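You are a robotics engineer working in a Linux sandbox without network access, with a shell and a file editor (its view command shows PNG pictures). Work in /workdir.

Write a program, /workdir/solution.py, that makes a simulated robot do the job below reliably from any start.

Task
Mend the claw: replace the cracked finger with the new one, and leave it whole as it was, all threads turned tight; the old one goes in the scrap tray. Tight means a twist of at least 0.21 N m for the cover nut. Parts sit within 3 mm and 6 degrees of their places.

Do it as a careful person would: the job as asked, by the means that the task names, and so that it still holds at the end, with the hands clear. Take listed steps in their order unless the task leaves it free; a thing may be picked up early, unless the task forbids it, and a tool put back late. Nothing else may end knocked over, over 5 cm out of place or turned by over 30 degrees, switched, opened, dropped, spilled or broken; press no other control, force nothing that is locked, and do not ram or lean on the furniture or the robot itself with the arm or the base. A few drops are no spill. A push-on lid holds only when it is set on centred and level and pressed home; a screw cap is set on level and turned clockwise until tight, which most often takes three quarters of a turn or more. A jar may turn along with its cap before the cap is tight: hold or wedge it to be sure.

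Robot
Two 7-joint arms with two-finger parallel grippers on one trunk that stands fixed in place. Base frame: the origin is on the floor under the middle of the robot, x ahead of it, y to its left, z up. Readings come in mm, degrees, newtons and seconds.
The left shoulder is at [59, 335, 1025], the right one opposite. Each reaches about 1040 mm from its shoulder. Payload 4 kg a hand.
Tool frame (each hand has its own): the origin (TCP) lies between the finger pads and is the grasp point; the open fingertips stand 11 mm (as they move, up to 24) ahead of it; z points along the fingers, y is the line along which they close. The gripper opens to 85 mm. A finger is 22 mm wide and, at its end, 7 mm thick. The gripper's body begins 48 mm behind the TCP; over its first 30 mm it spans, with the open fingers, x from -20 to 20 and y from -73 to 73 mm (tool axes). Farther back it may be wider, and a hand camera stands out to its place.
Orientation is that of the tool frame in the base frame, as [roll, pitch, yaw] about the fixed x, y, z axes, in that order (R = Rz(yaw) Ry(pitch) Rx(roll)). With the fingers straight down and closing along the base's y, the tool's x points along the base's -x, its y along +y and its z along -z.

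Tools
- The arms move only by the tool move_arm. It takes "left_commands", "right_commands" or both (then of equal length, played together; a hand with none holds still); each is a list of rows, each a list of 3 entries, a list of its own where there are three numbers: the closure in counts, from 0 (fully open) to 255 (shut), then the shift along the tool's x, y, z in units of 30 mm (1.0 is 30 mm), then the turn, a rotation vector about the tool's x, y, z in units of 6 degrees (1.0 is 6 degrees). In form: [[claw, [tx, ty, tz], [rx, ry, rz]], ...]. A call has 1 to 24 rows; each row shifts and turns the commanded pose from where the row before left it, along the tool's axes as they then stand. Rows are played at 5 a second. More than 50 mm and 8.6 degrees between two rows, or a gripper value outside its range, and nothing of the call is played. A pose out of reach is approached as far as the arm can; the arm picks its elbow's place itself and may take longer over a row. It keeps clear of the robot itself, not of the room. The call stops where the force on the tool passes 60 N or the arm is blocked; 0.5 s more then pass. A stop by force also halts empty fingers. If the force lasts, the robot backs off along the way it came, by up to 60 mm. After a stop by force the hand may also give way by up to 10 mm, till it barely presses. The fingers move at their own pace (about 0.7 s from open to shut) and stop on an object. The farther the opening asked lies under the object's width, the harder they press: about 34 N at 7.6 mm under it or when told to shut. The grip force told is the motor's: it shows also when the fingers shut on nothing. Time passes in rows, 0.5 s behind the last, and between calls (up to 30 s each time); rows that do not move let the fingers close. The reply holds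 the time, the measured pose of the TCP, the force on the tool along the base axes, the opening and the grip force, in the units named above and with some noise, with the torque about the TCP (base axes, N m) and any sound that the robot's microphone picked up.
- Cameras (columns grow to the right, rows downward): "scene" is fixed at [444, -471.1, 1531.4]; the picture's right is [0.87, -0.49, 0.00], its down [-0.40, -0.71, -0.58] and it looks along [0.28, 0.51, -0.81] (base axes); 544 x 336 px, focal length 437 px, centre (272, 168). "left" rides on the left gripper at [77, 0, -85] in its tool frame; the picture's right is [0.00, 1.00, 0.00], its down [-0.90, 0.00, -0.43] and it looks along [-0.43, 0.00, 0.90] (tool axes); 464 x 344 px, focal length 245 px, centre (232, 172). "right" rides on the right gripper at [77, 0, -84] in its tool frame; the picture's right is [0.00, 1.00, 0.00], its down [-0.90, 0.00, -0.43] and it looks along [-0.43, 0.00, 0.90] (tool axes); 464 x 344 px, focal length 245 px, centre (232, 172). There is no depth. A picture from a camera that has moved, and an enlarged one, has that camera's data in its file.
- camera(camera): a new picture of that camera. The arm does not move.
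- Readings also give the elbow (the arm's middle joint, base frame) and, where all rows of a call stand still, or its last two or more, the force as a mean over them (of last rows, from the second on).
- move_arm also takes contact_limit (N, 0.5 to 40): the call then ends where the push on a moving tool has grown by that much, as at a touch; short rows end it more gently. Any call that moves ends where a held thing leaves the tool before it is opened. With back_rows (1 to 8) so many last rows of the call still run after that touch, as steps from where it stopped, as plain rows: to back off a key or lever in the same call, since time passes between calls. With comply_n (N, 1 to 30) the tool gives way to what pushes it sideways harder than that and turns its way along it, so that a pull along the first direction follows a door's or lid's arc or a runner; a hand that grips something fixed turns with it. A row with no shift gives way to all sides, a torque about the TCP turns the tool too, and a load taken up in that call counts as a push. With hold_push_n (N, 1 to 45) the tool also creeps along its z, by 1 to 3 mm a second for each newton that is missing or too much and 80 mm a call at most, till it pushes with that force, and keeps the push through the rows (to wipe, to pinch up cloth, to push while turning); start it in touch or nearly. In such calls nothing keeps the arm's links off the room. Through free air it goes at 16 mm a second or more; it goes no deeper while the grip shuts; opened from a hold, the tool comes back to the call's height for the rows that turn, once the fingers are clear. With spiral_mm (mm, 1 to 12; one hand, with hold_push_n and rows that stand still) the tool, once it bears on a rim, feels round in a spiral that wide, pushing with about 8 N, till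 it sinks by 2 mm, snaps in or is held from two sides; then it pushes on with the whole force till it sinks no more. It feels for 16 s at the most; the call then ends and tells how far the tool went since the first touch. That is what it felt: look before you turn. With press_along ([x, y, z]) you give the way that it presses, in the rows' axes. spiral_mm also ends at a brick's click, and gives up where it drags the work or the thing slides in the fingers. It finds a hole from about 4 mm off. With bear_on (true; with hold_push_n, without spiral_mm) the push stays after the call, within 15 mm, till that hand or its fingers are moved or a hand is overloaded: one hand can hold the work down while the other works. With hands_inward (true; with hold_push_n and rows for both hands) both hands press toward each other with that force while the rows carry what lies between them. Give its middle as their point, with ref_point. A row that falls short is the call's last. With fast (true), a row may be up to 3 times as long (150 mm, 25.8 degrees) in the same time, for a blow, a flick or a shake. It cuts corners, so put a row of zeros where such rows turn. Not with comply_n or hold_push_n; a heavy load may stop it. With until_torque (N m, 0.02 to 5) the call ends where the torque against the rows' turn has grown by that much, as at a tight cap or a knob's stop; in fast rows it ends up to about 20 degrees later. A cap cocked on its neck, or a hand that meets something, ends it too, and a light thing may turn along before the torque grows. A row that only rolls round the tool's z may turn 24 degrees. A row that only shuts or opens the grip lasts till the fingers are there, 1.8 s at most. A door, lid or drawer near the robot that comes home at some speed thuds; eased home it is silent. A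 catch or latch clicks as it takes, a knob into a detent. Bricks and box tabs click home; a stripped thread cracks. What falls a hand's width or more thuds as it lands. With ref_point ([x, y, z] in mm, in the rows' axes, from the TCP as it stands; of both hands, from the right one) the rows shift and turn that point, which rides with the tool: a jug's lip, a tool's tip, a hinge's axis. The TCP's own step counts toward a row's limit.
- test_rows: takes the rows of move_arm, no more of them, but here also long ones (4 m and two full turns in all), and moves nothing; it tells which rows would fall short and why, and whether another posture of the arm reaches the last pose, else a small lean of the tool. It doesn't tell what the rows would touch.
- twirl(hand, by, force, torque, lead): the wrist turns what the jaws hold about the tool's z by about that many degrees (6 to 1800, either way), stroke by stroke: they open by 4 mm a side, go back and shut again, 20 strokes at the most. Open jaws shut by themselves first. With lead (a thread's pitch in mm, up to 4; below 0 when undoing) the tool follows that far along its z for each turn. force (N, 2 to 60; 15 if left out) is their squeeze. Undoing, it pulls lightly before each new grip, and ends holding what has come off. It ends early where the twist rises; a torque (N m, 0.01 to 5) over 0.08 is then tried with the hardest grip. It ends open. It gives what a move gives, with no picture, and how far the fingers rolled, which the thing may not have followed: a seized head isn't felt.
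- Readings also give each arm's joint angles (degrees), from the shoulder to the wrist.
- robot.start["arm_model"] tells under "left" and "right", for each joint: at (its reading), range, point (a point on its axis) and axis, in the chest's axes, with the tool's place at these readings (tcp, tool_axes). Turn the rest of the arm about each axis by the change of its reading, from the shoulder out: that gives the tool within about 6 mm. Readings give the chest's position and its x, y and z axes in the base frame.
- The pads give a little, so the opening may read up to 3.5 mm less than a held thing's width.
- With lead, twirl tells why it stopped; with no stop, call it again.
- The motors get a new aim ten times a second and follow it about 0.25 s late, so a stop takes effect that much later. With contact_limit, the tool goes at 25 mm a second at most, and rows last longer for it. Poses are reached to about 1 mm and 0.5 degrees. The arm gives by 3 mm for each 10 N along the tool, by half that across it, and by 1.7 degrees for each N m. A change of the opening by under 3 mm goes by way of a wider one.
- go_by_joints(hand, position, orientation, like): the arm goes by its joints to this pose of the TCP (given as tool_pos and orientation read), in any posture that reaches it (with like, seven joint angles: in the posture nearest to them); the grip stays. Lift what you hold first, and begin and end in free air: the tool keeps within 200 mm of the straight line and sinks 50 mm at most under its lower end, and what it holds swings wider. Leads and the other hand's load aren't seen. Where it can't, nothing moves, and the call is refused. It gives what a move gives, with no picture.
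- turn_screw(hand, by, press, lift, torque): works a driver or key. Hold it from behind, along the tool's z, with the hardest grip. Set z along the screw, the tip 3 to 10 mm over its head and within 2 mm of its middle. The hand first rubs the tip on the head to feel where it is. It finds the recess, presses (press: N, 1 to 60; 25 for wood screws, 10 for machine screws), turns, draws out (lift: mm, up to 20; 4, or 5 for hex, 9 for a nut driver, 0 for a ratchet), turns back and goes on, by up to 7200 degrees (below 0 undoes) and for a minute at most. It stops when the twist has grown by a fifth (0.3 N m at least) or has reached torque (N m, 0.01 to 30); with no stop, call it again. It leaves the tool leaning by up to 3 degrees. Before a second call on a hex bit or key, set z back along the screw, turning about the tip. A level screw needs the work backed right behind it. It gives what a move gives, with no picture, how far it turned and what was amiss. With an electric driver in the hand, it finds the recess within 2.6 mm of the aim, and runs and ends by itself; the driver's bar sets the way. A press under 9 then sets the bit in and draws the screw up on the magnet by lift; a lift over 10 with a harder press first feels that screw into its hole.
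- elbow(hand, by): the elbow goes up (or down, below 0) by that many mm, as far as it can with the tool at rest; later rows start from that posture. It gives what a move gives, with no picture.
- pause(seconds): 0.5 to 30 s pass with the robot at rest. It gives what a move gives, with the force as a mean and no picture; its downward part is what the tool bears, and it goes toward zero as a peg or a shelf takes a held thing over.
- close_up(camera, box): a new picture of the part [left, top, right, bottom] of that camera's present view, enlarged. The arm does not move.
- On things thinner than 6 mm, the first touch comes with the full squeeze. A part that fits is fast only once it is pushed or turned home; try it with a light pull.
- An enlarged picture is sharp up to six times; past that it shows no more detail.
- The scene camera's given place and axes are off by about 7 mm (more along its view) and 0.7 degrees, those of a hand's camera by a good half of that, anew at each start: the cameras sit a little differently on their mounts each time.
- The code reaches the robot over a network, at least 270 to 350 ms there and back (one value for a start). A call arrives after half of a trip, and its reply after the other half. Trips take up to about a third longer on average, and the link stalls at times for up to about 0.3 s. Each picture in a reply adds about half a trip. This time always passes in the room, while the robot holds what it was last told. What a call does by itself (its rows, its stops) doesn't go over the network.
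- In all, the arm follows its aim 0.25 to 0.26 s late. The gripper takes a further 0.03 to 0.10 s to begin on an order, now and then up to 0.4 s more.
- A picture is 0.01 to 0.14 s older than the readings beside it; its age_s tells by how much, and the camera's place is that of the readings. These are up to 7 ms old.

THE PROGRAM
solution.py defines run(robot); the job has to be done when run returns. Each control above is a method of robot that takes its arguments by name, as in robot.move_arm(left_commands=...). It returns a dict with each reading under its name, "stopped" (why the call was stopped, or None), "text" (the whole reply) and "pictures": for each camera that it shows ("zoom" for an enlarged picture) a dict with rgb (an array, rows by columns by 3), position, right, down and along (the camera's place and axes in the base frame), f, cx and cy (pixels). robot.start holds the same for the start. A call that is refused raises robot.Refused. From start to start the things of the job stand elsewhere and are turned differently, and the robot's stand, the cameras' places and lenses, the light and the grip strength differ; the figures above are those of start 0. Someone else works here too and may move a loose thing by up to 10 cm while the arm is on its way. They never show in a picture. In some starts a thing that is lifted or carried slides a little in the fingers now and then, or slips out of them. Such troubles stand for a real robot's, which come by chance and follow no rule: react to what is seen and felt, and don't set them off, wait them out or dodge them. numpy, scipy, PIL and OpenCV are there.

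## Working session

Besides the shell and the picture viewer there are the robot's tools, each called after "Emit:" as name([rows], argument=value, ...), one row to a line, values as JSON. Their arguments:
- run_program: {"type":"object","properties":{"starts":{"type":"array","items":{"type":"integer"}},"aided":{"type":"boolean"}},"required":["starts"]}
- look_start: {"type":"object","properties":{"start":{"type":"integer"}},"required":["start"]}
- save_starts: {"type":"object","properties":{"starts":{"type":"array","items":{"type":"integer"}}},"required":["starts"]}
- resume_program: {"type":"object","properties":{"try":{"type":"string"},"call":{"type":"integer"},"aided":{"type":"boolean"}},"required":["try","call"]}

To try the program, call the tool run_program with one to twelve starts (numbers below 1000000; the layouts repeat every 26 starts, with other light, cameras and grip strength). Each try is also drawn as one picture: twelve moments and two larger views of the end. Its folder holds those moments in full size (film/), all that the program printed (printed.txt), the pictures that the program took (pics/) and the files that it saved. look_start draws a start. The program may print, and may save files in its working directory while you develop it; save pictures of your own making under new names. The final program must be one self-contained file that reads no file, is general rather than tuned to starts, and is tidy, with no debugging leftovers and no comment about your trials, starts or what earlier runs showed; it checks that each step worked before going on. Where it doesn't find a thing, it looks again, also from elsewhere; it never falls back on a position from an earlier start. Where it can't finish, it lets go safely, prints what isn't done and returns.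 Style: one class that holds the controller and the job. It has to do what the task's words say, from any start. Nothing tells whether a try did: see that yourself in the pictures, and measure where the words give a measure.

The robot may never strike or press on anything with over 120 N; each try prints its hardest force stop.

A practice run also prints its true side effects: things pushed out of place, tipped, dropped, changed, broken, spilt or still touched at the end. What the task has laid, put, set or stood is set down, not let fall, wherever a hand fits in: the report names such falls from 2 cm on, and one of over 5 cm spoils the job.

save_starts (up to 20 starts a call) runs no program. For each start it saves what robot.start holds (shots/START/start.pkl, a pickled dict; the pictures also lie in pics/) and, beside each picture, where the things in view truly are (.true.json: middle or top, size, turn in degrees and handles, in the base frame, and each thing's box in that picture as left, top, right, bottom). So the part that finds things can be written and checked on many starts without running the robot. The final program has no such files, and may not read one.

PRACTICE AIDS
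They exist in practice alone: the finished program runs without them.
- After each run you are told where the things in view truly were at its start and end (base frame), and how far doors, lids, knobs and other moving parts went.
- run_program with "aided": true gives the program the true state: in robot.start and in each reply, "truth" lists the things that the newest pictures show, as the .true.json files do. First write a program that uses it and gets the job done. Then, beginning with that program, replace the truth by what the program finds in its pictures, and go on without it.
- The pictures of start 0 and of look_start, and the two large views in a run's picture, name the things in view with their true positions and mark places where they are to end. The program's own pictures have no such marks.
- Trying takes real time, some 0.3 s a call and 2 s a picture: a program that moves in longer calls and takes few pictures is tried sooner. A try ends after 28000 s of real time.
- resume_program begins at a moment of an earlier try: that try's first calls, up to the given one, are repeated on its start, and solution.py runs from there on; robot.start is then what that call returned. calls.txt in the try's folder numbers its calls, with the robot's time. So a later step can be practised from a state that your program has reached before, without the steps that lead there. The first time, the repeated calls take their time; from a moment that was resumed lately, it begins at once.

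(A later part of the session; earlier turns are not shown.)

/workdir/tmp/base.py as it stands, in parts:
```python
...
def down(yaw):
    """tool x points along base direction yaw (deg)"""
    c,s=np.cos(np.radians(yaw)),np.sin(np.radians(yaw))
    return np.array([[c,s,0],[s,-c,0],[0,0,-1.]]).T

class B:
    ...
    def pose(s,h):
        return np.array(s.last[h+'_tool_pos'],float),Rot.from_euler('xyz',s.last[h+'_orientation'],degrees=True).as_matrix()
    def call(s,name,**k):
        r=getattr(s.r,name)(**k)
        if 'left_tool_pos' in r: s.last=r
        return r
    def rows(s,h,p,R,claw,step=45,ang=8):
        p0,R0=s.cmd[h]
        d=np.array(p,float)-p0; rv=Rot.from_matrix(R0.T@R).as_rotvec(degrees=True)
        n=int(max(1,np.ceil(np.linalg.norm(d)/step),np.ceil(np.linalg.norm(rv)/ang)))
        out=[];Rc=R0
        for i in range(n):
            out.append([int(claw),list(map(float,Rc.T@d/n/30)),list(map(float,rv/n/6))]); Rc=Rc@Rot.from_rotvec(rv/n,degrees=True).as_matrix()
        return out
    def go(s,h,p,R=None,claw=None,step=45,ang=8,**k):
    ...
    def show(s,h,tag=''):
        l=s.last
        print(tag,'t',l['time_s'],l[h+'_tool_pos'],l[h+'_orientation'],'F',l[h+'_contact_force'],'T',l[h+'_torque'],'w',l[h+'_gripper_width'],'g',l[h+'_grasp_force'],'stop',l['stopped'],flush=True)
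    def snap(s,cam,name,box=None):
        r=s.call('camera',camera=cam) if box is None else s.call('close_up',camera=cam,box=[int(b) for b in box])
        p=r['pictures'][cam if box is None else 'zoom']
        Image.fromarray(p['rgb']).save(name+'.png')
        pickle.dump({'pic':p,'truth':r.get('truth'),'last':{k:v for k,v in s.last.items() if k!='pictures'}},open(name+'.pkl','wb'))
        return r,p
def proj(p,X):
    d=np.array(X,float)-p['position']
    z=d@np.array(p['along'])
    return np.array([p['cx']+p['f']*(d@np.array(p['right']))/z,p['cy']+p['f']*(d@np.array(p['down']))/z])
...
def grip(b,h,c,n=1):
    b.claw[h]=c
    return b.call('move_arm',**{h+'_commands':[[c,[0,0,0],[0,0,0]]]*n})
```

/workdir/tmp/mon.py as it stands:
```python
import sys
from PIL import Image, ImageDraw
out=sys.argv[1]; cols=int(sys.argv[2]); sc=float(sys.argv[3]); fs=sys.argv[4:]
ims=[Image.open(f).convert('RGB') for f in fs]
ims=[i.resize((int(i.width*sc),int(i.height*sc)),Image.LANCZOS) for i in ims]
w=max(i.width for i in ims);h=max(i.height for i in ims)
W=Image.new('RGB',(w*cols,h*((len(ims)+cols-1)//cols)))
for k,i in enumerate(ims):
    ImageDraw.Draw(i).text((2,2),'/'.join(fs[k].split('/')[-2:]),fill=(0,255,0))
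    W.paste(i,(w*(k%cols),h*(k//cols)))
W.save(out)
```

Emit:
run_program(starts=[0,3,6,7,13,15], aided=true)

```text
start 0: the program ran to its end; ended at 40 s after 20 calls; force stops 0; side effects: none; picture: runs/005_start0/film.png
truly, at the start (base frame, mm): blue finger middle [622.0, -58.0, 772.0], turned -90.0 degrees; new finger middle [727.0, 103.0, 748.0], turned 123.0 degrees; brass collar middle [666.0, -20.0, 788.0], turned -90.0 degrees; brass collar middle [666.0, -60.0, 788.0], turned -90.0 degrees; claw cover middle [679.0, -40.0, 807.0], turned -90.0 degrees; cover nut middle [692.0, 16.0, 809.0], turned -90.0 degrees; cover nut middle [692.0, -96.0, 809.0], turned -90.0 degrees; cracked finger middle [624.0, -23.0, 772.0], turned -90.0 degrees; scrap top [679.0, -181.0, 744.0], turned -93.0 degrees; scrap tray middle [679.0, -181.0, 752.0], turned -93.0 degrees
truly, at the end (base frame, mm): blue finger middle [622.0, -58.0, 772.0], turned -90.0 degrees; new finger middle [727.0, 103.0, 748.0], turned 123.0 degrees; brass collar middle [666.0, -20.0, 788.0], turned -90.0 degrees; brass collar middle [666.0, -60.0, 788.0], turned -90.0 degrees; claw cover middle [679.0, -40.0, 807.0], turned -90.0 degrees; cover nut middle [692.0, 16.0, 809.0], turned -90.0 degrees; cover nut middle [692.0, -96.0, 809.0], turned -90.0 degrees; cracked finger middle [624.0, -23.0, 772.0], turned -90.0 degrees; scrap top [679.0, -181.0, 744.0], turned -93.0 degrees; scrap tray middle [679.0, -181.0, 752.0], turned -93.0 degrees; leaflet middle [977.0, -79.0, 873.0], turned -93.0 degrees
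0] F [-0.4, -0.4, 0.2] T [-0.03, 0.0, 0.02] w 38.1 g 0.0 stop None
    J [22.2, 70.0, -29.6, 19.5, 27.7, 92.7, 148.3] ["left joints allow a turn about the tool's z of: [30.0, -330.0]"]
11.5 0.6 t 12.3 [691.8, 16.3, 880.3] [180.0, 0.1, 180.0] F [-0.5, 0.2, 0.5] T [0.01, -0.01, -0.02] w 38.1 g 0.1 stop None
    J [22.3, 70.1, -29.6, 19.4, 27.7, 92.8, 148.3] ["left joints allow a turn about the tool's z of: [30.0, -330.0]"]
12.3 0.6 t 13.4 [690.6, 15.9, 880.8] [180.0, 0.1, 180.0] F [-0.8, 0.2, 0.5] T [0.02, 0.0, 0.01] w 38.1 g 0.0 stop None
    J [22.1, 69.7, -29.6, 20.3, 27.7, 92.3, 148.0] ["left joints allow a turn about the tool's z of: [30.0, -330.0]"]
17.4 roll 12 -4 {} t 19.3 [689.9, 15.7, 880.2] [179.7, 0.0, 108.1] F [0.6, -0.3, -0.1] T [0.0, 0.01, 0.01] w 38.1 g 0.2 stop None
    J [31.1, 67.6, 26.8, 22.7, -24.4, 91.6, -129.1] ["left joints allow a turn about the tool's z of: [310.0, -50.0]"]
23.8 roll 12 4 {} t 25.3 [690.5, 16.8, 880.3] [-179.9, 0.1, 179.9] F [-0.1, 0.2, 0.0] T [0.0, -0.02, 0.0] w 38.1 g 0.0 stop None
    J [21.3, 70.2, -35.9, 20.5, 33.5, 92.8, 147.0] ["left joints allow a turn about the tool's z of: [30.0, -330.0]"]
29.9 roll 12 -4 {'fast': True} t 31.1 [689.8, 15.5, 880.2] [179.9, 0.0, 108.4] F [-0.1, -0.1, 0.2] T [-0.02, 0.01, -0.03] w 38.1 g 0.0 stop None
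    J [32.0, 68.1, 33.3, 22.5, -30.6, 92.6, -128.3] ["left joints allow a turn about the tool's z of: [310.0, -50.0]"]
ref row 1 steps farther than a row can; nothing moved
36.4 roll 11 4.29 {'fast': True} t 37.3 [689.8, 15.2, 879.5] [-179.8, -0.1, -175.2] F [0.0, -0.6, -0.7] T [0.02, 0.01, 0.02] w 38.1 g 0.1 stop None
    J [20.8, 70.8, -40.4, 20.3, 37.6, 93.3, 141.4] ["left joints allow a turn about the tool's z of: [30.0, -320.0]"]
38.8 roll+z t 39.4 [690.7, 15.8, 880.2] [179.9, -0.1, -127.0] F [0.2, 1.0, 0.4] T [0.01, -0.01, -0.02] w 38.1 g 0.1 stop None
    J [24.7, 68.6, -11.2, 20.0, 10.4, 91.7, 98.5] ["left joints allow a turn about the tool's z of: [80.0, -280.0]"]
left hand would fall short: row 1 (row 1: joint 4 at its end (1 is at the shoulder); short by 231.0 mm and 0.0 degrees; no clear posture reaches the last pose from here; it does with the tool turned by [4.0, -30.0, 0.0] degrees about the base axes) ['stopped', 'text', 'left hand would fall short', 'truth', 'pictures']
every row is in reach ['stopped', 'text', 'every row is in reach', 'truth', 'pictures']
every row is in reach ['stopped', 'text', 'every row is in reach', 'truth', 'pictures']
1797947139.9868767

start 3: the program ran to its end; ended at 40 s after 20 calls; force stops 0; side effects: none; picture: runs/005_start3/film.png
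truly, at the start (base frame, mm): blue finger middle [622.0, -58.0, 772.0], turned -90.0 degrees; new finger middle [646.0, 91.0, 748.0], turned -47.0 degrees; brass collar middle [666.0, -20.0, 788.0], turned -90.0 degrees; brass collar middle [666.0, -60.0, 788.0], turned -90.0 degrees; claw cover middle [679.0, -40.0, 807.0], turned -90.0 degrees; cover nut middle [692.0, 16.0, 809.0], turned -90.0 degrees; cover nut middle [692.0, -96.0, 809.0], turned -90.0 degrees; cracked finger middle [624.0, -23.0, 772.0], turned -90.0 degrees; scrap top [698.0, -260.0, 744.0], turned -90.0 degrees; scrap tray middle [698.0, -260.0, 752.0], turned -90.0 degrees; purple t-shirt middle [662.0, -504.0, 764.0], its own corners (two of the hem, then the upper outer ends) [[594.0, -515.0, 741.0], [619.0, -512.0, 742.0], [695.0, -549.0, 741.0], [587.0, -395.0, 741.0]], the middle of its top edge [708.0, -454.0, 742.0], 20% lying open
truly, at the end (base frame, mm): blue finger middle [622.0, -58.0, 772.0], turned -90.0 degrees; new finger middle [646.0, 91.0, 748.0], turned -47.0 degrees; brass collar middle [666.0, -20.0, 788.0], turned -90.0 degrees; brass collar middle [666.0, -60.0, 788.0], turned -90.0 degrees; claw cover middle [679.0, -40.0, 807.0], turned -90.0 degrees; cover nut middle [692.0, 16.0, 809.0], turned -90.0 degrees; cover nut middle [692.0, -96.0, 809.0], turned -90.0 degrees; cracked finger middle [624.0, -23.0, 772.0], turned -90.0 degrees; scrap top [698.0, -260.0, 744.0], turned -90.0 degrees; leaflet middle [955.0, 48.0, 873.0], turned -76.0 degrees; scrap tray middle [698.0, -260.0, 752.0], turned -90.0 degrees; purple t-shirt middle [662.0, -504.0, 764.0], its own corners (two of the hem, then the upper outer ends) [[594.0, -515.0, 741.0], [619.0, -512.0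, 742.0], [695.0, -549.0, 741.0], [587.0, -395.0, 741.0]], the middle of its top edge [708.0, -454.0, 742.0], 20% lying open
[0.7, 0.4, -1.0] T [-0.03, -0.01, 0.0] w 38.0 g 0.0 stop None
    J [21.5, 72.1, -42.2, 17.1, 39.9, 94.9, 147.0] ["left joints allow a turn about the tool's z of: [30.0, -320.0]"]
12.2 0.6 t 12.8 [692.7, 15.2, 880.3] [-180.0, 0.1, 179.9] F [0.2, 0.4, -0.3] T [-0.01, 0.04, -0.05] w 38.0 g 0.1 stop None
    J [21.3, 71.8, -42.2, 18.0, 39.8, 94.5, 146.7] ["left joints allow a turn about the tool's z of: [30.0, -320.0]"]
13.1 0.6 t 13.8 [692.7, 15.1, 880.2] [-180.0, 0.0, -180.0] F [-0.6, -0.2, 0.4] T [0.0, -0.03, 0.03] w 38.0 g 0.0 stop None
    J [21.3, 71.8, -42.2, 18.0, 39.8, 94.5, 146.7] ["left joints allow a turn about the tool's z of: [30.0, -320.0]"]
18.0 roll 12 -4 {} t 19.6 [690.8, 15.5, 879.8] [179.9, 0.1, 108.1] F [0.5, 0.2, 0.3] T [-0.02, 0.01, 0.0] w 38.0 g 0.1 stop None
    J [31.5, 68.3, 31.5, 21.9, -29.0, 92.6, -128.4] ["left joints allow a turn about the tool's z of: [310.0, -50.0]"]
23.1 roll 12 4 {} t 25.3 [690.7, 16.1, 880.5] [-179.8, 0.0, 179.8] F [-0.5, 0.6, -0.9] T [0.0, 0.0, -0.01] w 38.0 g 0.1 stop None
    J [20.6, 71.2, -43.1, 20.0, 40.2, 93.7, 146.1] ["left joints allow a turn about the tool's z of: [30.0, -330.0]"]
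28.4 roll 12 -4 {'fast': True} t 31.1 [689.8, 15.8, 880.0] [-180.0, 0.2, 108.0] F [0.4, 0.2, 0.2] T [0.01, -0.02, 0.03] w 38.0 g 0.1 stop None
    J [31.7, 68.0, 31.7, 22.5, -29.3, 92.4, -128.1] ["left joints allow a turn about the tool's z of: [310.0, -50.0]"]
ref row 1 steps farther than a row can; nothing moved
34.4 roll 11 4.29 {'fast': True} t 37.1 [690.2, 15.7, 880.8] [-179.8, 0.2, -175.3] F [0.1, 0.8, -0.4] T [-0.01, -0.02, -0.01] w 38.0 g 0.1 stop None
    J [21.4, 69.8, -34.1, 21.0, 31.8, 92.2, 142.3] ["left joints allow a turn about the tool's z of: [30.0, -320.0]"]
36.5 roll+z t 38.6 [689.8, 14.8, 879.9] [179.9, -0.1, -126.8] F [-0.2, -1.1, 0.2] T [-0.02, -0.03, -0.03] w 38.0 g 0.0 stop None
    J [25.6, 68.4, -5.8, 20.2, 5.3, 91.6, 99.3] ["left joints allow a turn about the tool's z of: [80.0, -280.0]"]
left hand would fall short: row 1 (row 1: joint 4 at its end (1 is at the shoulder); short by 231.0 mm and 0.0 degrees; no clear posture reaches the last pose from here; it does with the tool turned by [4.0, -30.0, 0.0] degrees about the base axes) ['stopped', 'text', 'left hand would fall short', 'truth', 'pictures']
every row is in reach ['stopped', 'text', 'every row is in reach', 'truth', 'pictures']
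every row is in reach ['stopped', 'text', 'every row is in reach', 'truth', 'pictures']
1797947169.7400274

start 6: the program ran to its end; ended at 40 s after 20 calls; force stops 0; side effects: none; picture: runs/005_start6/film.png
truly, at the start (base frame, mm): blue finger middle [622.0, -58.0, 772.0], turned -90.0 degrees; new finger middle [734.0, 123.0, 748.0], turned -154.0 degrees; brass collar middle [666.0, -20.0, 788.0], turned -90.0 degrees; brass collar middle [666.0, -60.0, 788.0], turned -90.0 degrees; claw cover middle [679.0, -40.0, 807.0], turned -90.0 degrees; cover nut middle [692.0, 16.0, 809.0], turned -90.0 degrees; cover nut middle [692.0, -96.0, 809.0], turned -90.0 degrees; cracked finger middle [624.0, -23.0, 772.0], turned -90.0 degrees; scrap top [698.0, -260.0, 744.0], turned -90.0 degrees; scrap tray middle [698.0, -260.0, 752.0], turned -90.0 degrees; purple t-shirt middle [662.0, -504.0, 764.0], its own corners (two of the hem, then the upper outer ends) [[594.0, -515.0, 741.0], [619.0, -512.0, 742.0], [695.0, -549.0, 741.0], [587.0, -395.0, 741.0]], the middle of its top edge [708.0, -454.0, 742.0], 20% lying open
truly, at the end (base frame, mm): blue finger middle [622.0, -58.0, 772.0], turned -90.0 degrees; new finger middle [734.0, 123.0, 748.0], turned -154.0 degrees; brass collar middle [666.0, -20.0, 788.0], turned -90.0 degrees; brass collar middle [666.0, -60.0, 788.0], turned -90.0 degrees; claw cover middle [679.0, -40.0, 807.0], turned -90.0 degrees; cover nut middle [692.0, 16.0, 809.0], turned -90.0 degrees; cover nut middle [692.0, -96.0, 809.0], turned -90.0 degrees; cracked finger middle [624.0, -23.0, 772.0], turned -90.0 degrees; scrap top [698.0, -260.0, 744.0], turned -90.0 degrees; scrap tray middle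 [698.0, -260.0, 752.0], turned -90.0 degrees; leaflet middle [1000.0, -56.0, 873.0], turned -93.0 degrees; purple t-shirt middle [662.0, -504.0, 764.0], its own corners (two of the hem, then the upper outer ends) [[594.0, -515.0, 741.0], [619.0, -512.0, 742.0], [695.0, -549.0, 741.0], [587.0, -395.0, 741.0]], the middle of its top edge [708.0, -454.0, 742.0], 20% lying open
2, -180.0] F [-0.5, -0.4, 0.4] T [-0.02, 0.0, 0.01] w 37.9 g 0.0 stop None
    J [23.1, 69.3, -22.0, 19.8, 20.5, 92.0, 149.6] ["left joints allow a turn about the tool's z of: [20.0, -330.0]"]
12.4 0.6 t 12.8 [691.4, 15.7, 880.6] [-180.0, 0.2, -180.0] F [0.4, 0.5, 0.2] T [0.02, 0.02, 0.0] w 37.9 g 0.1 stop None
    J [23.1, 69.1, -22.0, 20.2, 20.5, 91.8, 149.5] ["left joints allow a turn about the tool's z of: [20.0, -330.0]"]
13.4 0.6 t 13.8 [690.4, 16.9, 879.6] [-180.0, 0.1, -180.0] F [-0.2, -0.2, 0.4] T [-0.02, 0.0, -0.01] w 37.9 g 0.1 stop None
    J [22.9, 68.8, -22.0, 21.1, 20.5, 91.3, 149.3] ["left joints allow a turn about the tool's z of: [20.0, -330.0]"]
18.8 roll 12 -4 {} t 19.7 [689.7, 16.3, 879.5] [179.7, 0.1, 108.3] F [1.9, 0.5, 0.1] T [0.01, 0.0, -0.02] w 37.9 g 0.0 stop None
    J [30.9, 67.3, 25.4, 23.4, -23.2, 91.0, -129.4] ["left joints allow a turn about the tool's z of: [310.0, -50.0]"]
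24.8 roll 12 4 {} t 25.5 [690.1, 16.6, 879.0] [180.0, 0.0, -180.0] F [0.6, 0.7, -0.5] T [0.01, 0.01, 0.0] w 37.9 g 0.1 stop None
    J [20.9, 70.6, -39.0, 20.7, 36.5, 92.9, 146.3] ["left joints allow a turn about the tool's z of: [30.0, -330.0]"]
30.7 roll 12 -4 {'fast': True} t 31.3 [690.5, 16.1, 879.6] [180.0, 0.1, 108.0] F [0.7, -0.8, -0.3] T [0.01, 0.03, 0.01] w 37.9 g 0.0 stop None
    J [31.8, 68.3, 33.1, 22.1, -30.6, 92.7, -127.9] ["left joints allow a turn about the tool's z of: [310.0, -50.0]"]
ref row 1 steps farther than a row can; nothing moved
37.3 roll 11 4.29 {'fast': True} t 37.4 [691.3, 16.7, 879.8] [-179.9, 0.1, -175.4] F [0.5, 0.0, 0.4] T [0.02, 0.05, 0.0] w 37.9 g 0.0 stop None
    J [21.1, 70.6, -37.8, 20.0, 35.4, 93.1, 142.1] ["left joints allow a turn about the tool's z of: [30.0, -320.0]"]
39.5 roll+z t 39.0 [691.2, 15.8, 880.1] [180.0, -0.1, -127.0] F [0.0, -0.4, 0.5] T [-0.06, 0.0, 0.04] w 37.9 g 0.0 stop None
    J [24.9, 68.7, -9.7, 19.8, 9.0, 91.8, 98.8] ["left joints allow a turn about the tool's z of: [80.0, -280.0]"]
left hand would fall short: row 1 (row 1: joint 4 at its end (1 is at the shoulder); short by 231.0 mm and 0.0 degrees; no clear posture reaches the last pose from here; it does with the tool turned by [4.0, -30.0, 0.0] degrees about the base axes) ['stopped', 'text', 'left hand would fall short', 'truth', 'pictures']
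every row is in reach ['stopped', 'text', 'every row is in reach', 'truth', 'pictures']
every row is in reach ['stopped', 'text', 'every row is in reach', 'truth', 'pictures']
1797947140.614251

start 7: the program ran to its end; ended at 40 s after 20 calls; force stops 0; side effects: none; picture: runs/005_start7/film.png
truly, at the start (base frame, mm): pinion middle [701.0, -20.0, 772.0], turned -75.0 degrees; blue finger middle [622.0, -58.0, 772.0], turned -90.0 degrees; new finger middle [677.0, 114.0, 748.0], turned 26.0 degrees; brass collar middle [666.0, -20.0, 788.0], turned -90.0 degrees; brass collar middle [666.0, -60.0, 788.0], turned -90.0 degrees; claw cover middle [679.0, -40.0, 807.0], turned -90.0 degrees; cover nut middle [692.0, 16.0, 809.0], turned -90.0 degrees; cover nut middle [692.0, -96.0, 809.0], turned -90.0 degrees; cracked finger middle [624.0, -23.0, 772.0], turned -90.0 degrees; scrap top [698.0, -260.0, 744.0], turned -90.0 degrees; door lever middle [389.0, 522.0, 1021.0], turned to -0.0 degrees (shut 0.0, open 40.0); scrap tray middle [698.0, -260.0, 752.0], turned -90.0 degrees; purple t-shirt middle [662.0, -504.0, 764.0], its own corners (two of the hem, then the upper outer ends) [[594.0, -515.0, 741.0], [619.0, -512.0, 742.0], [695.0, -549.0, 741.0], [587.0, -395.0, 741.0]], the middle of its top edge [708.0, -454.0, 742.0], 20% lying open
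truly, at the end (base frame, mm): pinion middle [701.0, -20.0, 772.0], turned -75.0 degrees; blue finger middle [622.0, -58.0, 772.0], turned -90.0 degrees; new finger middle [677.0, 114.0, 748.0], turned 26.0 degrees; brass collar middle [666.0, -20.0, 788.0], turned -90.0 degrees; brass collar middle [666.0, -60.0, 788.0], turned -90.0 degrees; claw cover middle [679.0, -40.0, 807.0], turned -90.0 degrees; cover nut middle [692.0, 16.0, 809.0], turned -90.0 degrees; cover nut middle [692.0, -96.0, 809.0], turned -90.0 degrees; cracked finger middle [624.0, -23.0, 772.0], turned -90.0 degrees; scrap top [698.0, -260.0, 744.0], turned -90.0 degrees; scrap tray middle [698.0, -260.0, 752.0], turned -90.0 degrees; leaflet middle [1010.0, -86.0, 873.0], turned -77.0 degrees; purple t-shirt middle [662.0, -504.0, 764.0], its own corners (two of the hem, then the upper outer ends) [[594.0, -515.0, 741.0], [619.0, -512.0, 742.0], [695.0, -549.0, 741.0], [587.0, -395.0, 741.0]], the middle of its top edge [708.0, -454.0, 742.0], 20% lying open
truly, parts that move: door lever turns from 0 (shut) to 40 (open) degrees: -0 at the start, -0 to -0 on the way, -0 at the end
.0] F [0.6, -0.9, -0.8] T [0.01, -0.01, -0.02] w 38.2 g 0.0 stop None
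    J [23.2, 70.0, -23.5, 18.6, 22.1, 92.7, 149.5] ["left joints allow a turn about the tool's z of: [20.0, -330.0]"]
12.1 0.6 t 12.9 [691.8, 15.8, 879.4] [180.0, 0.1, -180.0] F [0.3, 0.3, 0.2] T [0.03, 0.0, -0.01] w 38.2 g 0.0 stop None
    J [23.0, 69.6, -23.6, 19.5, 22.1, 92.3, 149.3] ["left joints allow a turn about the tool's z of: [20.0, -330.0]"]
12.9 0.6 t 13.9 [691.0, 16.3, 879.3] [180.0, 0.1, -180.0] F [0.9, 0.5, -1.0] T [0.0, 0.01, -0.01] w 38.2 g 0.1 stop None
    J [22.9, 69.3, -23.6, 20.3, 22.0, 91.8, 149.1] ["left joints allow a turn about the tool's z of: [30.0, -330.0]"]
18.1 roll 12 -4 {} t 19.7 [690.1, 15.7, 879.7] [179.9, 0.0, 108.2] F [-0.4, -0.2, -0.6] T [-0.01, 0.04, 0.0] w 38.2 g 0.0 stop None
    J [31.9, 68.2, 32.9, 22.3, -30.2, 92.6, -128.2] ["left joints allow a turn about the tool's z of: [310.0, -50.0]"]
23.2 roll 12 4 {} t 25.5 [690.3, 16.1, 879.9] [-180.0, 0.0, 179.8] F [1.3, -0.3, 0.1] T [0.01, 0.03, 0.02] w 38.2 g 0.0 stop None
    J [20.9, 71.0, -41.0, 19.9, 38.4, 93.6, 146.4] ["left joints allow a turn about the tool's z of: [30.0, -330.0]"]
29.2 roll 12 -4 {'fast': True} t 31.4 [690.1, 16.0, 880.2] [179.9, 0.0, 108.2] F [1.2, 0.1, 0.3] T [0.04, 0.02, 0.02] w 38.2 g 0.0 stop None
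    J [30.6, 67.8, 25.2, 22.2, -23.2, 91.8, -129.6] ["left joints allow a turn about the tool's z of: [310.0, -50.0]"]
ref row 1 steps farther than a row can; nothing moved
35.2 roll 11 4.29 {'fast': True} t 37.5 [690.1, 15.5, 879.8] [-179.9, 0.1, -175.4] F [0.1, 0.5, -0.9] T [0.02, -0.02, -0.01] w 38.2 g 0.2 stop None
    J [20.8, 70.7, -40.3, 20.5, 37.7, 93.1, 141.4] ["left joints allow a turn about the tool's z of: [30.0, -320.0]"]
37.1 roll+z t 39.0 [690.0, 15.7, 880.2] [179.9, -0.1, -127.1] F [1.3, 0.4, 0.5] T [-0.01, 0.0, 0.01] w 38.2 g 0.0 stop None
    J [24.6, 68.6, -11.9, 20.2, 11.0, 91.7, 98.4] ["left joints allow a turn about the tool's z of: [80.0, -280.0]"]
left hand would fall short: row 1 (row 1: joint 4 at its end (1 is at the shoulder); short by 231.0 mm and 0.0 degrees; no clear posture reaches the last pose from here; it does with the tool turned by [4.0, -30.0, 0.0] degrees about the base axes) ['stopped', 'text', 'left hand would fall short', 'truth', 'pictures']
every row is in reach ['stopped', 'text', 'every row is in reach', 'truth', 'pictures']
every row is in reach ['stopped', 'text', 'every row is in reach', 'truth', 'pictures']
1797947174.3382661

start 13: the program ran to its end; ended at 41 s after 20 calls; force stops 0; side effects: none; picture: runs/005_start13/film.png
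truly, at the start (base frame, mm): blue finger middle [622.0, -58.0, 772.0], turned -90.0 degrees; new finger middle [676.0, 172.0, 748.0], turned 51.0 degrees; brass collar middle [666.0, -20.0, 788.0], turned -90.0 degrees; claw cover middle [679.0, -40.0, 807.0], turned -90.0 degrees; cover nut middle [692.0, 16.0, 809.0], turned -90.0 degrees; cover nut middle [692.0, -96.0, 809.0], turned -90.0 degrees; cracked finger middle [624.0, -23.0, 772.0], turned -90.0 degrees; scrap top [698.0, -260.0, 744.0], turned -90.0 degrees; scrap tray middle [698.0, -260.0, 752.0], turned -90.0 degrees; purple t-shirt middle [662.0, -504.0, 764.0], its own corners (two of the hem, then the upper outer ends) [[594.0, -515.0, 741.0], [619.0, -512.0, 742.0], [695.0, -549.0, 741.0], [587.0, -395.0, 741.0]], the middle of its top edge [708.0, -454.0, 742.0], 20% lying open
truly, at the end (base frame, mm): blue finger middle [622.0, -58.0, 772.0], turned -90.0 degrees; new finger middle [676.0, 172.0, 748.0], turned 51.0 degrees; brass collar middle [666.0, -20.0, 788.0], turned -90.0 degrees; claw cover middle [679.0, -40.0, 807.0], turned -90.0 degrees; cover nut middle [692.0, 16.0, 809.0], turned -90.0 degrees; cover nut middle [692.0, -96.0, 809.0], turned -90.0 degrees; cracked finger middle [624.0, -23.0, 772.0], turned -90.0 degrees; scrap top [698.0, -260.0, 744.0], turned -90.0 degrees; scrap tray middle [698.0, -260.0, 752.0], turned -90.0 degrees; leaflet middle [993.0, -102.0, 873.0], turned -88.0 degrees; purple t-shirt middle [662.0, -504.0, 764.0], its own corners (two of the hem, then the upper outer ends) [[594.0, -515.0, 741.0], [619.0, -512.0, 742.0], [695.0, -549.0, 741.0], [587.0, -395.0, 741.0]], the middle of its top edge [708.0, -454.0, 742.0], 20% lying open
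 [0.1, -0.1, -0.1] T [-0.01, 0.01, 0.02] w 37.9 g 0.0 stop None
    J [23.0, 69.6, -23.6, 19.6, 22.1, 92.2, 149.3] ["left joints allow a turn about the tool's z of: [20.0, -330.0]"]
12.5 0.6 t 12.9 [691.0, 16.3, 880.2] [-179.9, 0.2, 180.0] F [0.1, 0.0, 0.5] T [-0.01, 0.02, 0.02] w 37.9 g 0.2 stop None
    J [22.8, 69.2, -23.7, 20.4, 22.1, 91.8, 149.1] ["left joints allow a turn about the tool's z of: [20.0, -330.0]"]
13.5 0.6 t 13.9 [690.9, 16.2, 880.1] [-179.9, 0.1, 180.0] F [-0.3, 0.1, -0.2] T [-0.01, -0.05, 0.02] w 37.9 g 0.1 stop None
    J [22.8, 69.2, -23.7, 20.4, 22.1, 91.8, 149.1] ["left joints allow a turn about the tool's z of: [30.0, -330.0]"]
18.3 roll 12 -4 {} t 19.7 [690.6, 15.5, 880.6] [179.9, 0.2, 108.1] F [0.4, -0.1, -0.9] T [-0.01, 0.03, -0.02] w 37.9 g 0.0 stop None
    J [31.9, 68.2, 33.1, 22.4, -30.6, 92.6, -128.0] ["left joints allow a turn about the tool's z of: [310.0, -50.0]"]
24.3 roll 12 4 {} t 25.7 [690.9, 16.0, 880.8] [-179.9, 0.0, -180.0] F [-0.1, -0.5, 0.6] T [-0.04, 0.05, 0.0] w 37.9 g 0.0 stop None
    J [20.8, 71.2, -42.6, 19.5, 39.9, 94.0, 146.1] ["left joints allow a turn about the tool's z of: [30.0, -330.0]"]
30.7 roll 12 -4 {'fast': True} t 31.7 [690.5, 15.9, 880.7] [179.9, 0.0, 108.2] F [0.0, 0.0, 0.2] T [0.0, 0.02, -0.01] w 37.9 g 0.1 stop None
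    J [31.7, 68.2, 32.6, 22.0, -30.0, 92.8, -128.3] ["left joints allow a turn about the tool's z of: [310.0, -50.0]"]
ref row 1 steps farther than a row can; nothing moved
36.5 roll 11 4.29 {'fast': True} t 37.7 [690.0, 15.6, 880.7] [-179.9, 0.1, -175.4] F [-0.1, -0.5, -0.3] T [0.02, 0.0, -0.02] w 37.9 g 0.0 stop None
    J [21.0, 70.5, -38.8, 20.5, 36.2, 93.0, 141.7] ["left joints allow a turn about the tool's z of: [30.0, -320.0]"]
38.6 roll+z t 39.4 [690.2, 16.6, 879.5] [179.9, 0.0, -126.9] F [-0.4, -0.6, 0.6] T [0.0, -0.02, 0.03] w 37.9 g 0.0 stop None
    J [24.9, 68.3, -9.1, 20.6, 8.5, 91.4, 98.8] ["left joints allow a turn about the tool's z of: [80.0, -280.0]"]
left hand would fall short: row 1 (row 1: joint 4 at its end (1 is at the shoulder); short by 231.0 mm and 0.0 degrees; no clear posture reaches the last pose from here; it does with the tool turned by [4.0, -30.0, 0.0] degrees about the base axes) ['stopped', 'text', 'left hand would fall short', 'truth', 'pictures']
every row is in reach ['stopped', 'text', 'every row is in reach', 'truth', 'pictures']
every row is in reach ['stopped', 'text', 'every row is in reach', 'truth', 'pictures']
1797947139.8501637

start 15: the program ran to its end; ended at 40 s after 20 calls; force stops 0; side effects: none; picture: runs/005_start15/film.png
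truly, at the start (base frame, mm): blue finger middle [622.0, -58.0, 772.0], turned -90.0 degrees; new finger middle [669.0, 278.0, 748.0], turned 99.0 degrees; brass collar middle [666.0, -20.0, 788.0], turned -90.0 degrees; brass collar middle [666.0, -60.0, 788.0], turned -90.0 degrees; claw cover middle [679.0, -40.0, 807.0], turned -90.0 degrees; cover nut middle [692.0, 16.0, 809.0], turned -90.0 degrees; cover nut middle [692.0, -96.0, 809.0], turned -90.0 degrees; cracked finger middle [624.0, -23.0, 772.0], turned -90.0 degrees; scrap top [698.0, -260.0, 744.0], turned -90.0 degrees; door lever middle [389.0, 522.0, 1021.0], turned to -0.0 degrees (shut 0.0, open 40.0); scrap tray middle [698.0, -260.0, 752.0], turned -90.0 degrees; purple t-shirt middle [662.0, -504.0, 764.0], its own corners (two of the hem, then the upper outer ends) [[594.0, -515.0, 741.0], [619.0, -512.0, 742.0], [695.0, -549.0, 741.0], [587.0, -395.0, 741.0]], the middle of its top edge [708.0, -454.0, 742.0], 20% lying open
truly, at the end (base frame, mm): blue finger middle [622.0, -58.0, 772.0], turned -90.0 degrees; new finger middle [669.0, 278.0, 748.0], turned 99.0 degrees; brass collar middle [666.0, -20.0, 788.0], turned -90.0 degrees; brass collar middle [666.0, -60.0, 788.0], turned -90.0 degrees; claw cover middle [679.0, -40.0, 807.0], turned -90.0 degrees; cover nut middle [692.0, 16.0, 809.0], turned -90.0 degrees; cover nut middle [692.0, -96.0, 809.0], turned -90.0 degrees; cracked finger middle [624.0, -23.0, 772.0], turned -90.0 degrees; scrap top [698.0, -260.0, 744.0], turned -90.0 degrees; leaflet middle [934.0, 68.0, 873.0], turned -76.0 degrees; scrap tray middle [698.0, -260.0, 752.0], turned -90.0 degrees; purple t-shirt middle [662.0, -504.0, 764.0], its own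 corners (two of the hem, then the upper outer ends) [[594.0, -515.0, 741.0], [619.0, -512.0, 742.0], [695.0, -549.0, 741.0], [587.0, -395.0, 741.0]], the middle of its top edge [708.0, -454.0, 742.0], 20% lying open
truly, parts that move: door lever turns from 0 (shut) to 40 (open) degrees: -0 at the start, -0 to -0 on the way, -0 at the end
 [0.7, -0.2, -0.1] T [0.01, 0.02, -0.02] w 38.6 g 0.1 stop None
    J [20.9, 70.9, -40.1, 19.8, 37.6, 93.5, 146.4] ["left joints allow a turn about the tool's z of: [30.0, -330.0]"]
12.3 0.6 t 12.7 [690.5, 16.9, 880.4] [-179.9, 0.1, -179.9] F [-0.1, -0.1, 0.4] T [-0.04, 0.0, -0.03] w 38.6 g 0.0 stop None
    J [20.7, 70.6, -40.2, 20.6, 37.6, 93.1, 146.0] ["left joints allow a turn about the tool's z of: [30.0, -330.0]"]
13.2 0.6 t 13.8 [690.5, 16.9, 880.0] [-179.9, 0.1, -179.9] F [0.2, 0.6, 0.5] T [0.02, 0.02, 0.03] w 38.6 g 0.0 stop None
    J [20.7, 70.7, -40.2, 20.5, 37.6, 93.1, 146.1] ["left joints allow a turn about the tool's z of: [30.0, -330.0]"]
19.0 roll 12 -4 {} t 19.7 [690.5, 16.2, 880.3] [179.8, 0.0, 107.9] F [-0.5, -0.9, -0.1] T [0.01, 0.02, 0.01] w 38.6 g 0.0 stop None
    J [30.9, 67.9, 27.0, 22.2, -24.8, 92.0, -128.9] ["left joints allow a turn about the tool's z of: [310.0, -50.0]"]
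26.3 roll 12 4 {} t 25.5 [690.7, 16.3, 880.8] [-179.8, 0.1, 179.9] F [0.0, 0.2, -0.3] T [-0.02, 0.0, -0.01] w 38.6 g 0.0 stop None
    J [20.3, 71.1, -44.3, 20.5, 41.4, 93.6, 145.7] ["left joints allow a turn about the tool's z of: [30.0, -330.0]"]
32.5 roll 12 -4 {'fast': True} t 31.3 [690.2, 16.1, 880.5] [179.9, 0.2, 108.3] F [-0.3, 0.1, 1.2] T [0.0, 0.04, -0.03] w 38.6 g 0.1 stop None
    J [31.7, 67.9, 31.5, 22.8, -29.0, 92.1, -128.3] ["left joints allow a turn about the tool's z of: [310.0, -50.0]"]
ref row 1 steps farther than a row can; nothing moved
38.8 roll 11 4.29 {'fast': True} t 37.5 [690.6, 16.0, 879.9] [-179.9, -0.1, -175.1] F [0.6, -0.4, 0.5] T [0.02, 0.01, 0.01] w 38.6 g 0.1 stop None
    J [21.5, 70.4, -34.8, 19.9, 32.4, 93.0, 142.3] ["left joints allow a turn about the tool's z of: [30.0, -320.0]"]
41.1 roll+z t 39.2 [690.0, 15.9, 880.9] [179.9, -0.1, -126.9] F [0.2, -0.3, 1.2] T [-0.03, 0.04, -0.02] w 38.6 g 0.0 stop None
    J [25.3, 68.2, -6.6, 20.4, 6.1, 91.6, 99.2] ["left joints allow a turn about the tool's z of: [80.0, -280.0]"]
left hand would fall short: row 1 (row 1: joint 4 at its end (1 is at the shoulder); short by 231.0 mm and 0.0 degrees; no clear posture reaches the last pose from here; it does with the tool turned by [4.0, -30.0, 0.0] degrees about the base axes) ['stopped', 'text', 'left hand would fall short', 'truth', 'pictures']
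every row is in reach ['stopped', 'text', 'every row is in reach', 'truth', 'pictures']
every row is in reach ['stopped', 'text', 'every row is in reach', 'truth', 'pictures']
1797947138.3069525
```

```bash
cd /workdir; for d in $(ls -d runs/* | tail -6); do echo $d $(head -1 $d/printed.txt) $(tail -1 $d/printed.txt); done;  cat $(ls -d runs/* | tail -1)/printed.txt | cut -c1-420
```

```text
runs/005_start0 1797947099.4439929 1797947139.9868767
runs/005_start13 1797947099.5663369 1797947139.8501637
runs/005_start15 1797947095.499511 1797947138.3069525
runs/005_start3 1797947131.7426775 1797947169.7400274
runs/005_start6 1797947099.0822146 1797947140.614251
runs/005_start7 1797947135.7325838 1797947174.3382661
1797947135.7325838
2.5 at t 2.7 [692.6, 15.0, 878.6] [180.0, 0.0, -180.0] F [0.1, -0.5, 0.5] T [0.01, 0.01, -0.01] w 38.2 g 0.1 stop None
    J [23.3, 70.2, -23.5, 18.3, 22.1, 92.9, 149.6] ["left joints allow a turn about the tool's z of: [20.0, -330.0]"]
3.4 null t 3.8 [692.5, 15.4, 878.5] [180.0, 0.1, -180.0] F [0.0, 0.4, 1.0] T [-0.02, 0.02, 0.01] w 38.2 g 0.1 stop None
    J [23.1, 70.0, -23.5, 18.8, 22.1, 92.6, 149.4] ["left joints allow a turn about the tool's z of: [20.0, -330.0]"]
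4.1 null t 4.7 [692.5, 15.4, 878.5] [180.0, 0.1, -180.0] F [-0.8, -0.2, 0.2] T [-0.01, 0.0, -0.02] w 38.2 g 0.1 stop None
    J [23.1, 70.0, -23.5, 18.8, 22.1, 92.6, 149.4] ["left joints allow a turn about the tool's z of: [20.0, -330.0]"]
5.2 null t 5.8 [692.5, 15.4, 878.5] [180.0, 0.1, -180.0] F [0.2, -0.5, -0.1] T [0.01, -0.01, 0.01] w 38.2 g 0.1 stop None
    J [23.1, 70.0, -23.5, 18.8, 22.1, 92.6, 149.4] ["left joints allow a turn about the tool's z of: [20.0, -330.0]"]
6.8 null t 6.8 [692.5, 15.4, 878.5] [180.0, 0.1, -180.0] F [-0.5, 0.3, 0.0] T [0.0, -0.01, 0.02] w 38.2 g 0.1 stop None
    J [23.1, 70.0, -23.5, 18.8, 22.1, 92.6, 149.4] ["left joints allow a turn about the tool's z of: [20.0, -330.0]"]
7.8 pause t 8.1 [692.5, 15.3, 878.5] [180.0, 0.0, -180.0] F [-0.3, 0.4, -0.3] T [-0.01, -0.04, -0.02] w 38.2 g 0.1 stop None
    J [23.1, 70.0, -23.5, 18.8, 22.1, 92.6, 149.4] []
8.8 pause t 9.5 [692.5, 15.4, 878.5] [180.0, 0.0, -180.0] F [0.2, -0.8, 0.1] T [-0.01, 0.0, 0.01] w 38.2 g 0.0 stop None
    J [23.1, 70.0, -23.5, 18.8, 22.1, 92.6, 149.5] []
9.8 pause t 10.8 [692.5, 15.4, 878.5] [180.0, 0.1, -180.0] F [0.8, -0.6, 0.1] T [0.0, -0.04, -0.03] w 38.2 g 0.1 stop None
    J [23.1, 70.0, -23.5, 18.8, 22.1, 92.6, 149.4] []
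11.2 0.6 t 11.8 [692.5, 15.3, 879.5] [180.0, 0.1, -180.0] F [0.6, -0.9, -0.8] T [0.01, -0.01, -0.02] w 38.2 g 0.0 stop None
    J [23.2, 70.0, -23.5, 18.6, 22.1, 92.7, 149.5] ["left joints allow a turn about the tool's z of: [20.0, -330.0]"]
12.1 0.6 t 12.9 [691.8, 15.8, 879.4] [180.0, 0.1, -180.0] F [0.3, 0.3, 0.2] T [0.03, 0.0, -0.01] w 38.2 g 0.0 stop None
    J [23.0, 69.6, -23.6, 19.5, 22.1, 92.3, 149.3] ["left joints allow a turn about the tool's z of: [20.0, -330.0]"]
12.9 0.6 t 13.9 [691.0, 16.3, 879.3] [180.0, 0.1, -180.0] F [0.9, 0.5, -1.0] T [0.0, 0.01, -0.01] w 38.2 g 0.1 stop None
    J [22.9, 69.3, -23.6, 20.3, 22.0, 91.8, 149.1] ["left joints allow a turn about the tool's z of: [30.0, -330.0]"]
18.1 roll 12 -4 {} t 19.7 [690.1, 15.7, 879.7] [179.9, 0.0, 108.2] F [-0.4, -0.2, -0.6] T [-0.01, 0.04, 0.0] w 38.2 g 0.0 stop None
    J [31.9, 68.2, 32.9, 22.3, -30.2, 92.6, -128.2] ["left joints allow a turn about the tool's z of: [310.0, -50.0]"]
23.2 roll 12 4 {} t 25.5 [690.3, 16.1, 879.9] [-180.0, 0.0, 179.8] F [1.3, -0.3, 0.1] T [0.01, 0.03, 0.02] w 38.2 g 0.0 stop None
    J [20.9, 71.0, -41.0, 19.9, 38.4, 93.6, 146.4] ["left joints allow a turn about the tool's z of: [30.0, -330.0]"]
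29.2 roll 12 -4 {'fast': True} t 31.4 [690.1, 16.0, 880.2] [179.9, 0.0, 108.2] F [1.2, 0.1, 0.3] T [0.04, 0.02, 0.02] w 38.2 g 0.0 stop None
    J [30.6, 67.8, 25.2, 22.2, -23.2, 91.8, -129.6] ["left joints allow a turn about the tool's z of: [310.0, -50.0]"]
ref row 1 steps farther than a row can; nothing moved
35.2 roll 11 4.29 {'fast': True} t 37.5 [690.1, 15.5, 879.8] [-179.9, 0.1, -175.4] F [0.1, 0.5, -0.9] T [0.02, -0.02, -0.01] w 38.2 g 0.2 stop None
    J [20.8, 70.7, -40.3, 20.5, 37.7, 93.1, 141.4] ["left joints allow a turn about the tool's z of: [30.0, -320.0]"]
37.1 roll+z t 39.0 [690.0, 15.7, 880.2] [179.9, -0.1, -127.1] F [1.3, 0.4, 0.5] T [-0.01, 0.0, 0.01] w 38.2 g 0.0 stop None
    J [24.6, 68.6, -11.9, 20.2, 11.0, 91.7, 98.4] ["left joints allow a turn about the tool's z of: [80.0, -280.0]"]
left hand would fall short: row 1 (row 1: joint 4 at its end (1 is at the shoulder); short by 231.0 mm and 0.0 degrees; no clear posture reaches the last pose from here; it does with the tool turned by [4.0, -30.0, 0.0] degrees about the base axes) ['stopped', 'text', 'left hand would fall short', 'truth', 'pictures']
every row is in reach ['stopped', 'text', 'every row is in reach', 'truth', 'pictures']
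every row is in reach ['stopped', 'text', 'every row is in reach', 'truth', 'pictures']
1797947174.3382661
```

```bash
cd /workdir
cat >> tmp/base.py <<'E'
import builtins
def print(*a,**k):
    with open('log.txt','a') as f: builtins.print(*a,file=f)
def tr(b,*names):
    print('    truth',[(t['name'],t['centre'],t['yaw'],t['tilt']) for t in b.last['truth'] if any(n in t['name'] for n in names) and 'centre' in t])
def room(b,h): return b.last[h+" joints allow a turn about the tool's z of"]
def cnt(w): return int(np.clip(round((85.3-w)/0.335),0,255))
Z=[0,0,0]
def raw(b,h,rows,**k):
    r=b.call('move_arm',**{h+'_commands':rows},**k)
    p,R=b.cmd[h]
    for c,t,w in rows:
        p=p+R@np.array(t)*30; R=R@Rot.from_rotvec(np.array(w)*6.,degrees=True).as_matrix()
    b.cmd[h]=(p,R); b.claw[h]=rows[-1][0]
    if r['stopped'] or 'hold_push_n' in k: b.cmd[h]=b.pose(h)
    return r
def roll(c,deg,lead=0):
    n=int(np.ceil(abs(deg)/21))
    return [[c,[0,0,lead*deg/360/n/30],[0,0,deg/n/6]]]*n
def zoom(b,cam,name,X,half):
    r,p=b.snap(cam,name+'_w')
    u=proj(p,X); d=(np.array(X)-p['position'])@p['along']; s=half*p['f']/d; H,W=p['rgb'].shape[:2]
    return b.snap(cam,name,[max(0,u[0]-s*W/H),max(0,u[1]-s),min(W,u[0]+s*W/H),min(H,u[1]+s)])
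E
cat tmp/base.py > solution.py; cat >> solution.py <<'E'
def undo(b,h,xy):
    b.go(h,[*xy,880],down(180),claw=cnt(42))
    b.go(h,[*xy,827.5]); b.show(h,'at')
    tot=0
    for i in range(22):
        a=room(b,h); deg=max(a[1]+12,-320)
        raw(b,h,[[255,Z,Z]]+roll(255,deg,1.25)+[[255,[0,0,-2.5/30],Z]]+[[255,Z,Z]]*3); tot+=deg
        b.show(h,f'stroke {deg} {tot}'); tr(b,'nut')
        if b.last[h+'_contact_force'][2]>-3.0 and i>2:
            p=b.cmd[h][0].copy()
            r=b.go(h,p+[0,0,10],contact_limit=8); b.show(h,'lift')
            if not r['stopped']: break
            b.go(h,p)
        a=room(b,h); deg=min(a[0]-12,320)
        raw(b,h,[[255,[0,0,2.5/30],Z],[cnt(38),Z,Z]]+roll(cnt(38),deg)); b.show(h,f'back {deg}')
    b.go(h,[*xy,880]); tr(b,'nut')
    a=room(b,h); yaw=b.last[h+'_orientation'][2]; d=(yaw-180)%360
    if d>a[0]: d-=360
    raw(b,h,roll(255,d)); b.go(h,[*xy,880],down(180)); b.show(h,'up')
    zoom(b,h,h+'_held',[*xy,850],50)
def put(b,h,xy,z,w):
    p=b.cmd[h][0]
    b.go(h,[*xy,p[2]]); b.go(h,[*xy,z+8]); b.show(h,'low'); b.go(h,[*xy,z-8],step=3,contact_limit=4); b.show(h,'down')
    grip(b,h,cnt(w)); b.go(h,[*xy,900])
def run(robot):
    b=B(robot)
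    h='right'
    undo(b,h,[692,-96]); put(b,h,[560,-100],765,42); tr(b,'nut'); b.go(h,[450,-300,1000])
    h='left'
    undo(b,h,[692,16]); put(b,h,[560,30],765,42); tr(b,'nut','finger')
    b.go(h,[650,0,900],claw=0)
    zoom(b,h,'nonuts',[679,-40,800],70)
    zoom(b,'scene','s_nonuts',[679,-40,800],60)
E
```

```text
(no output)
```

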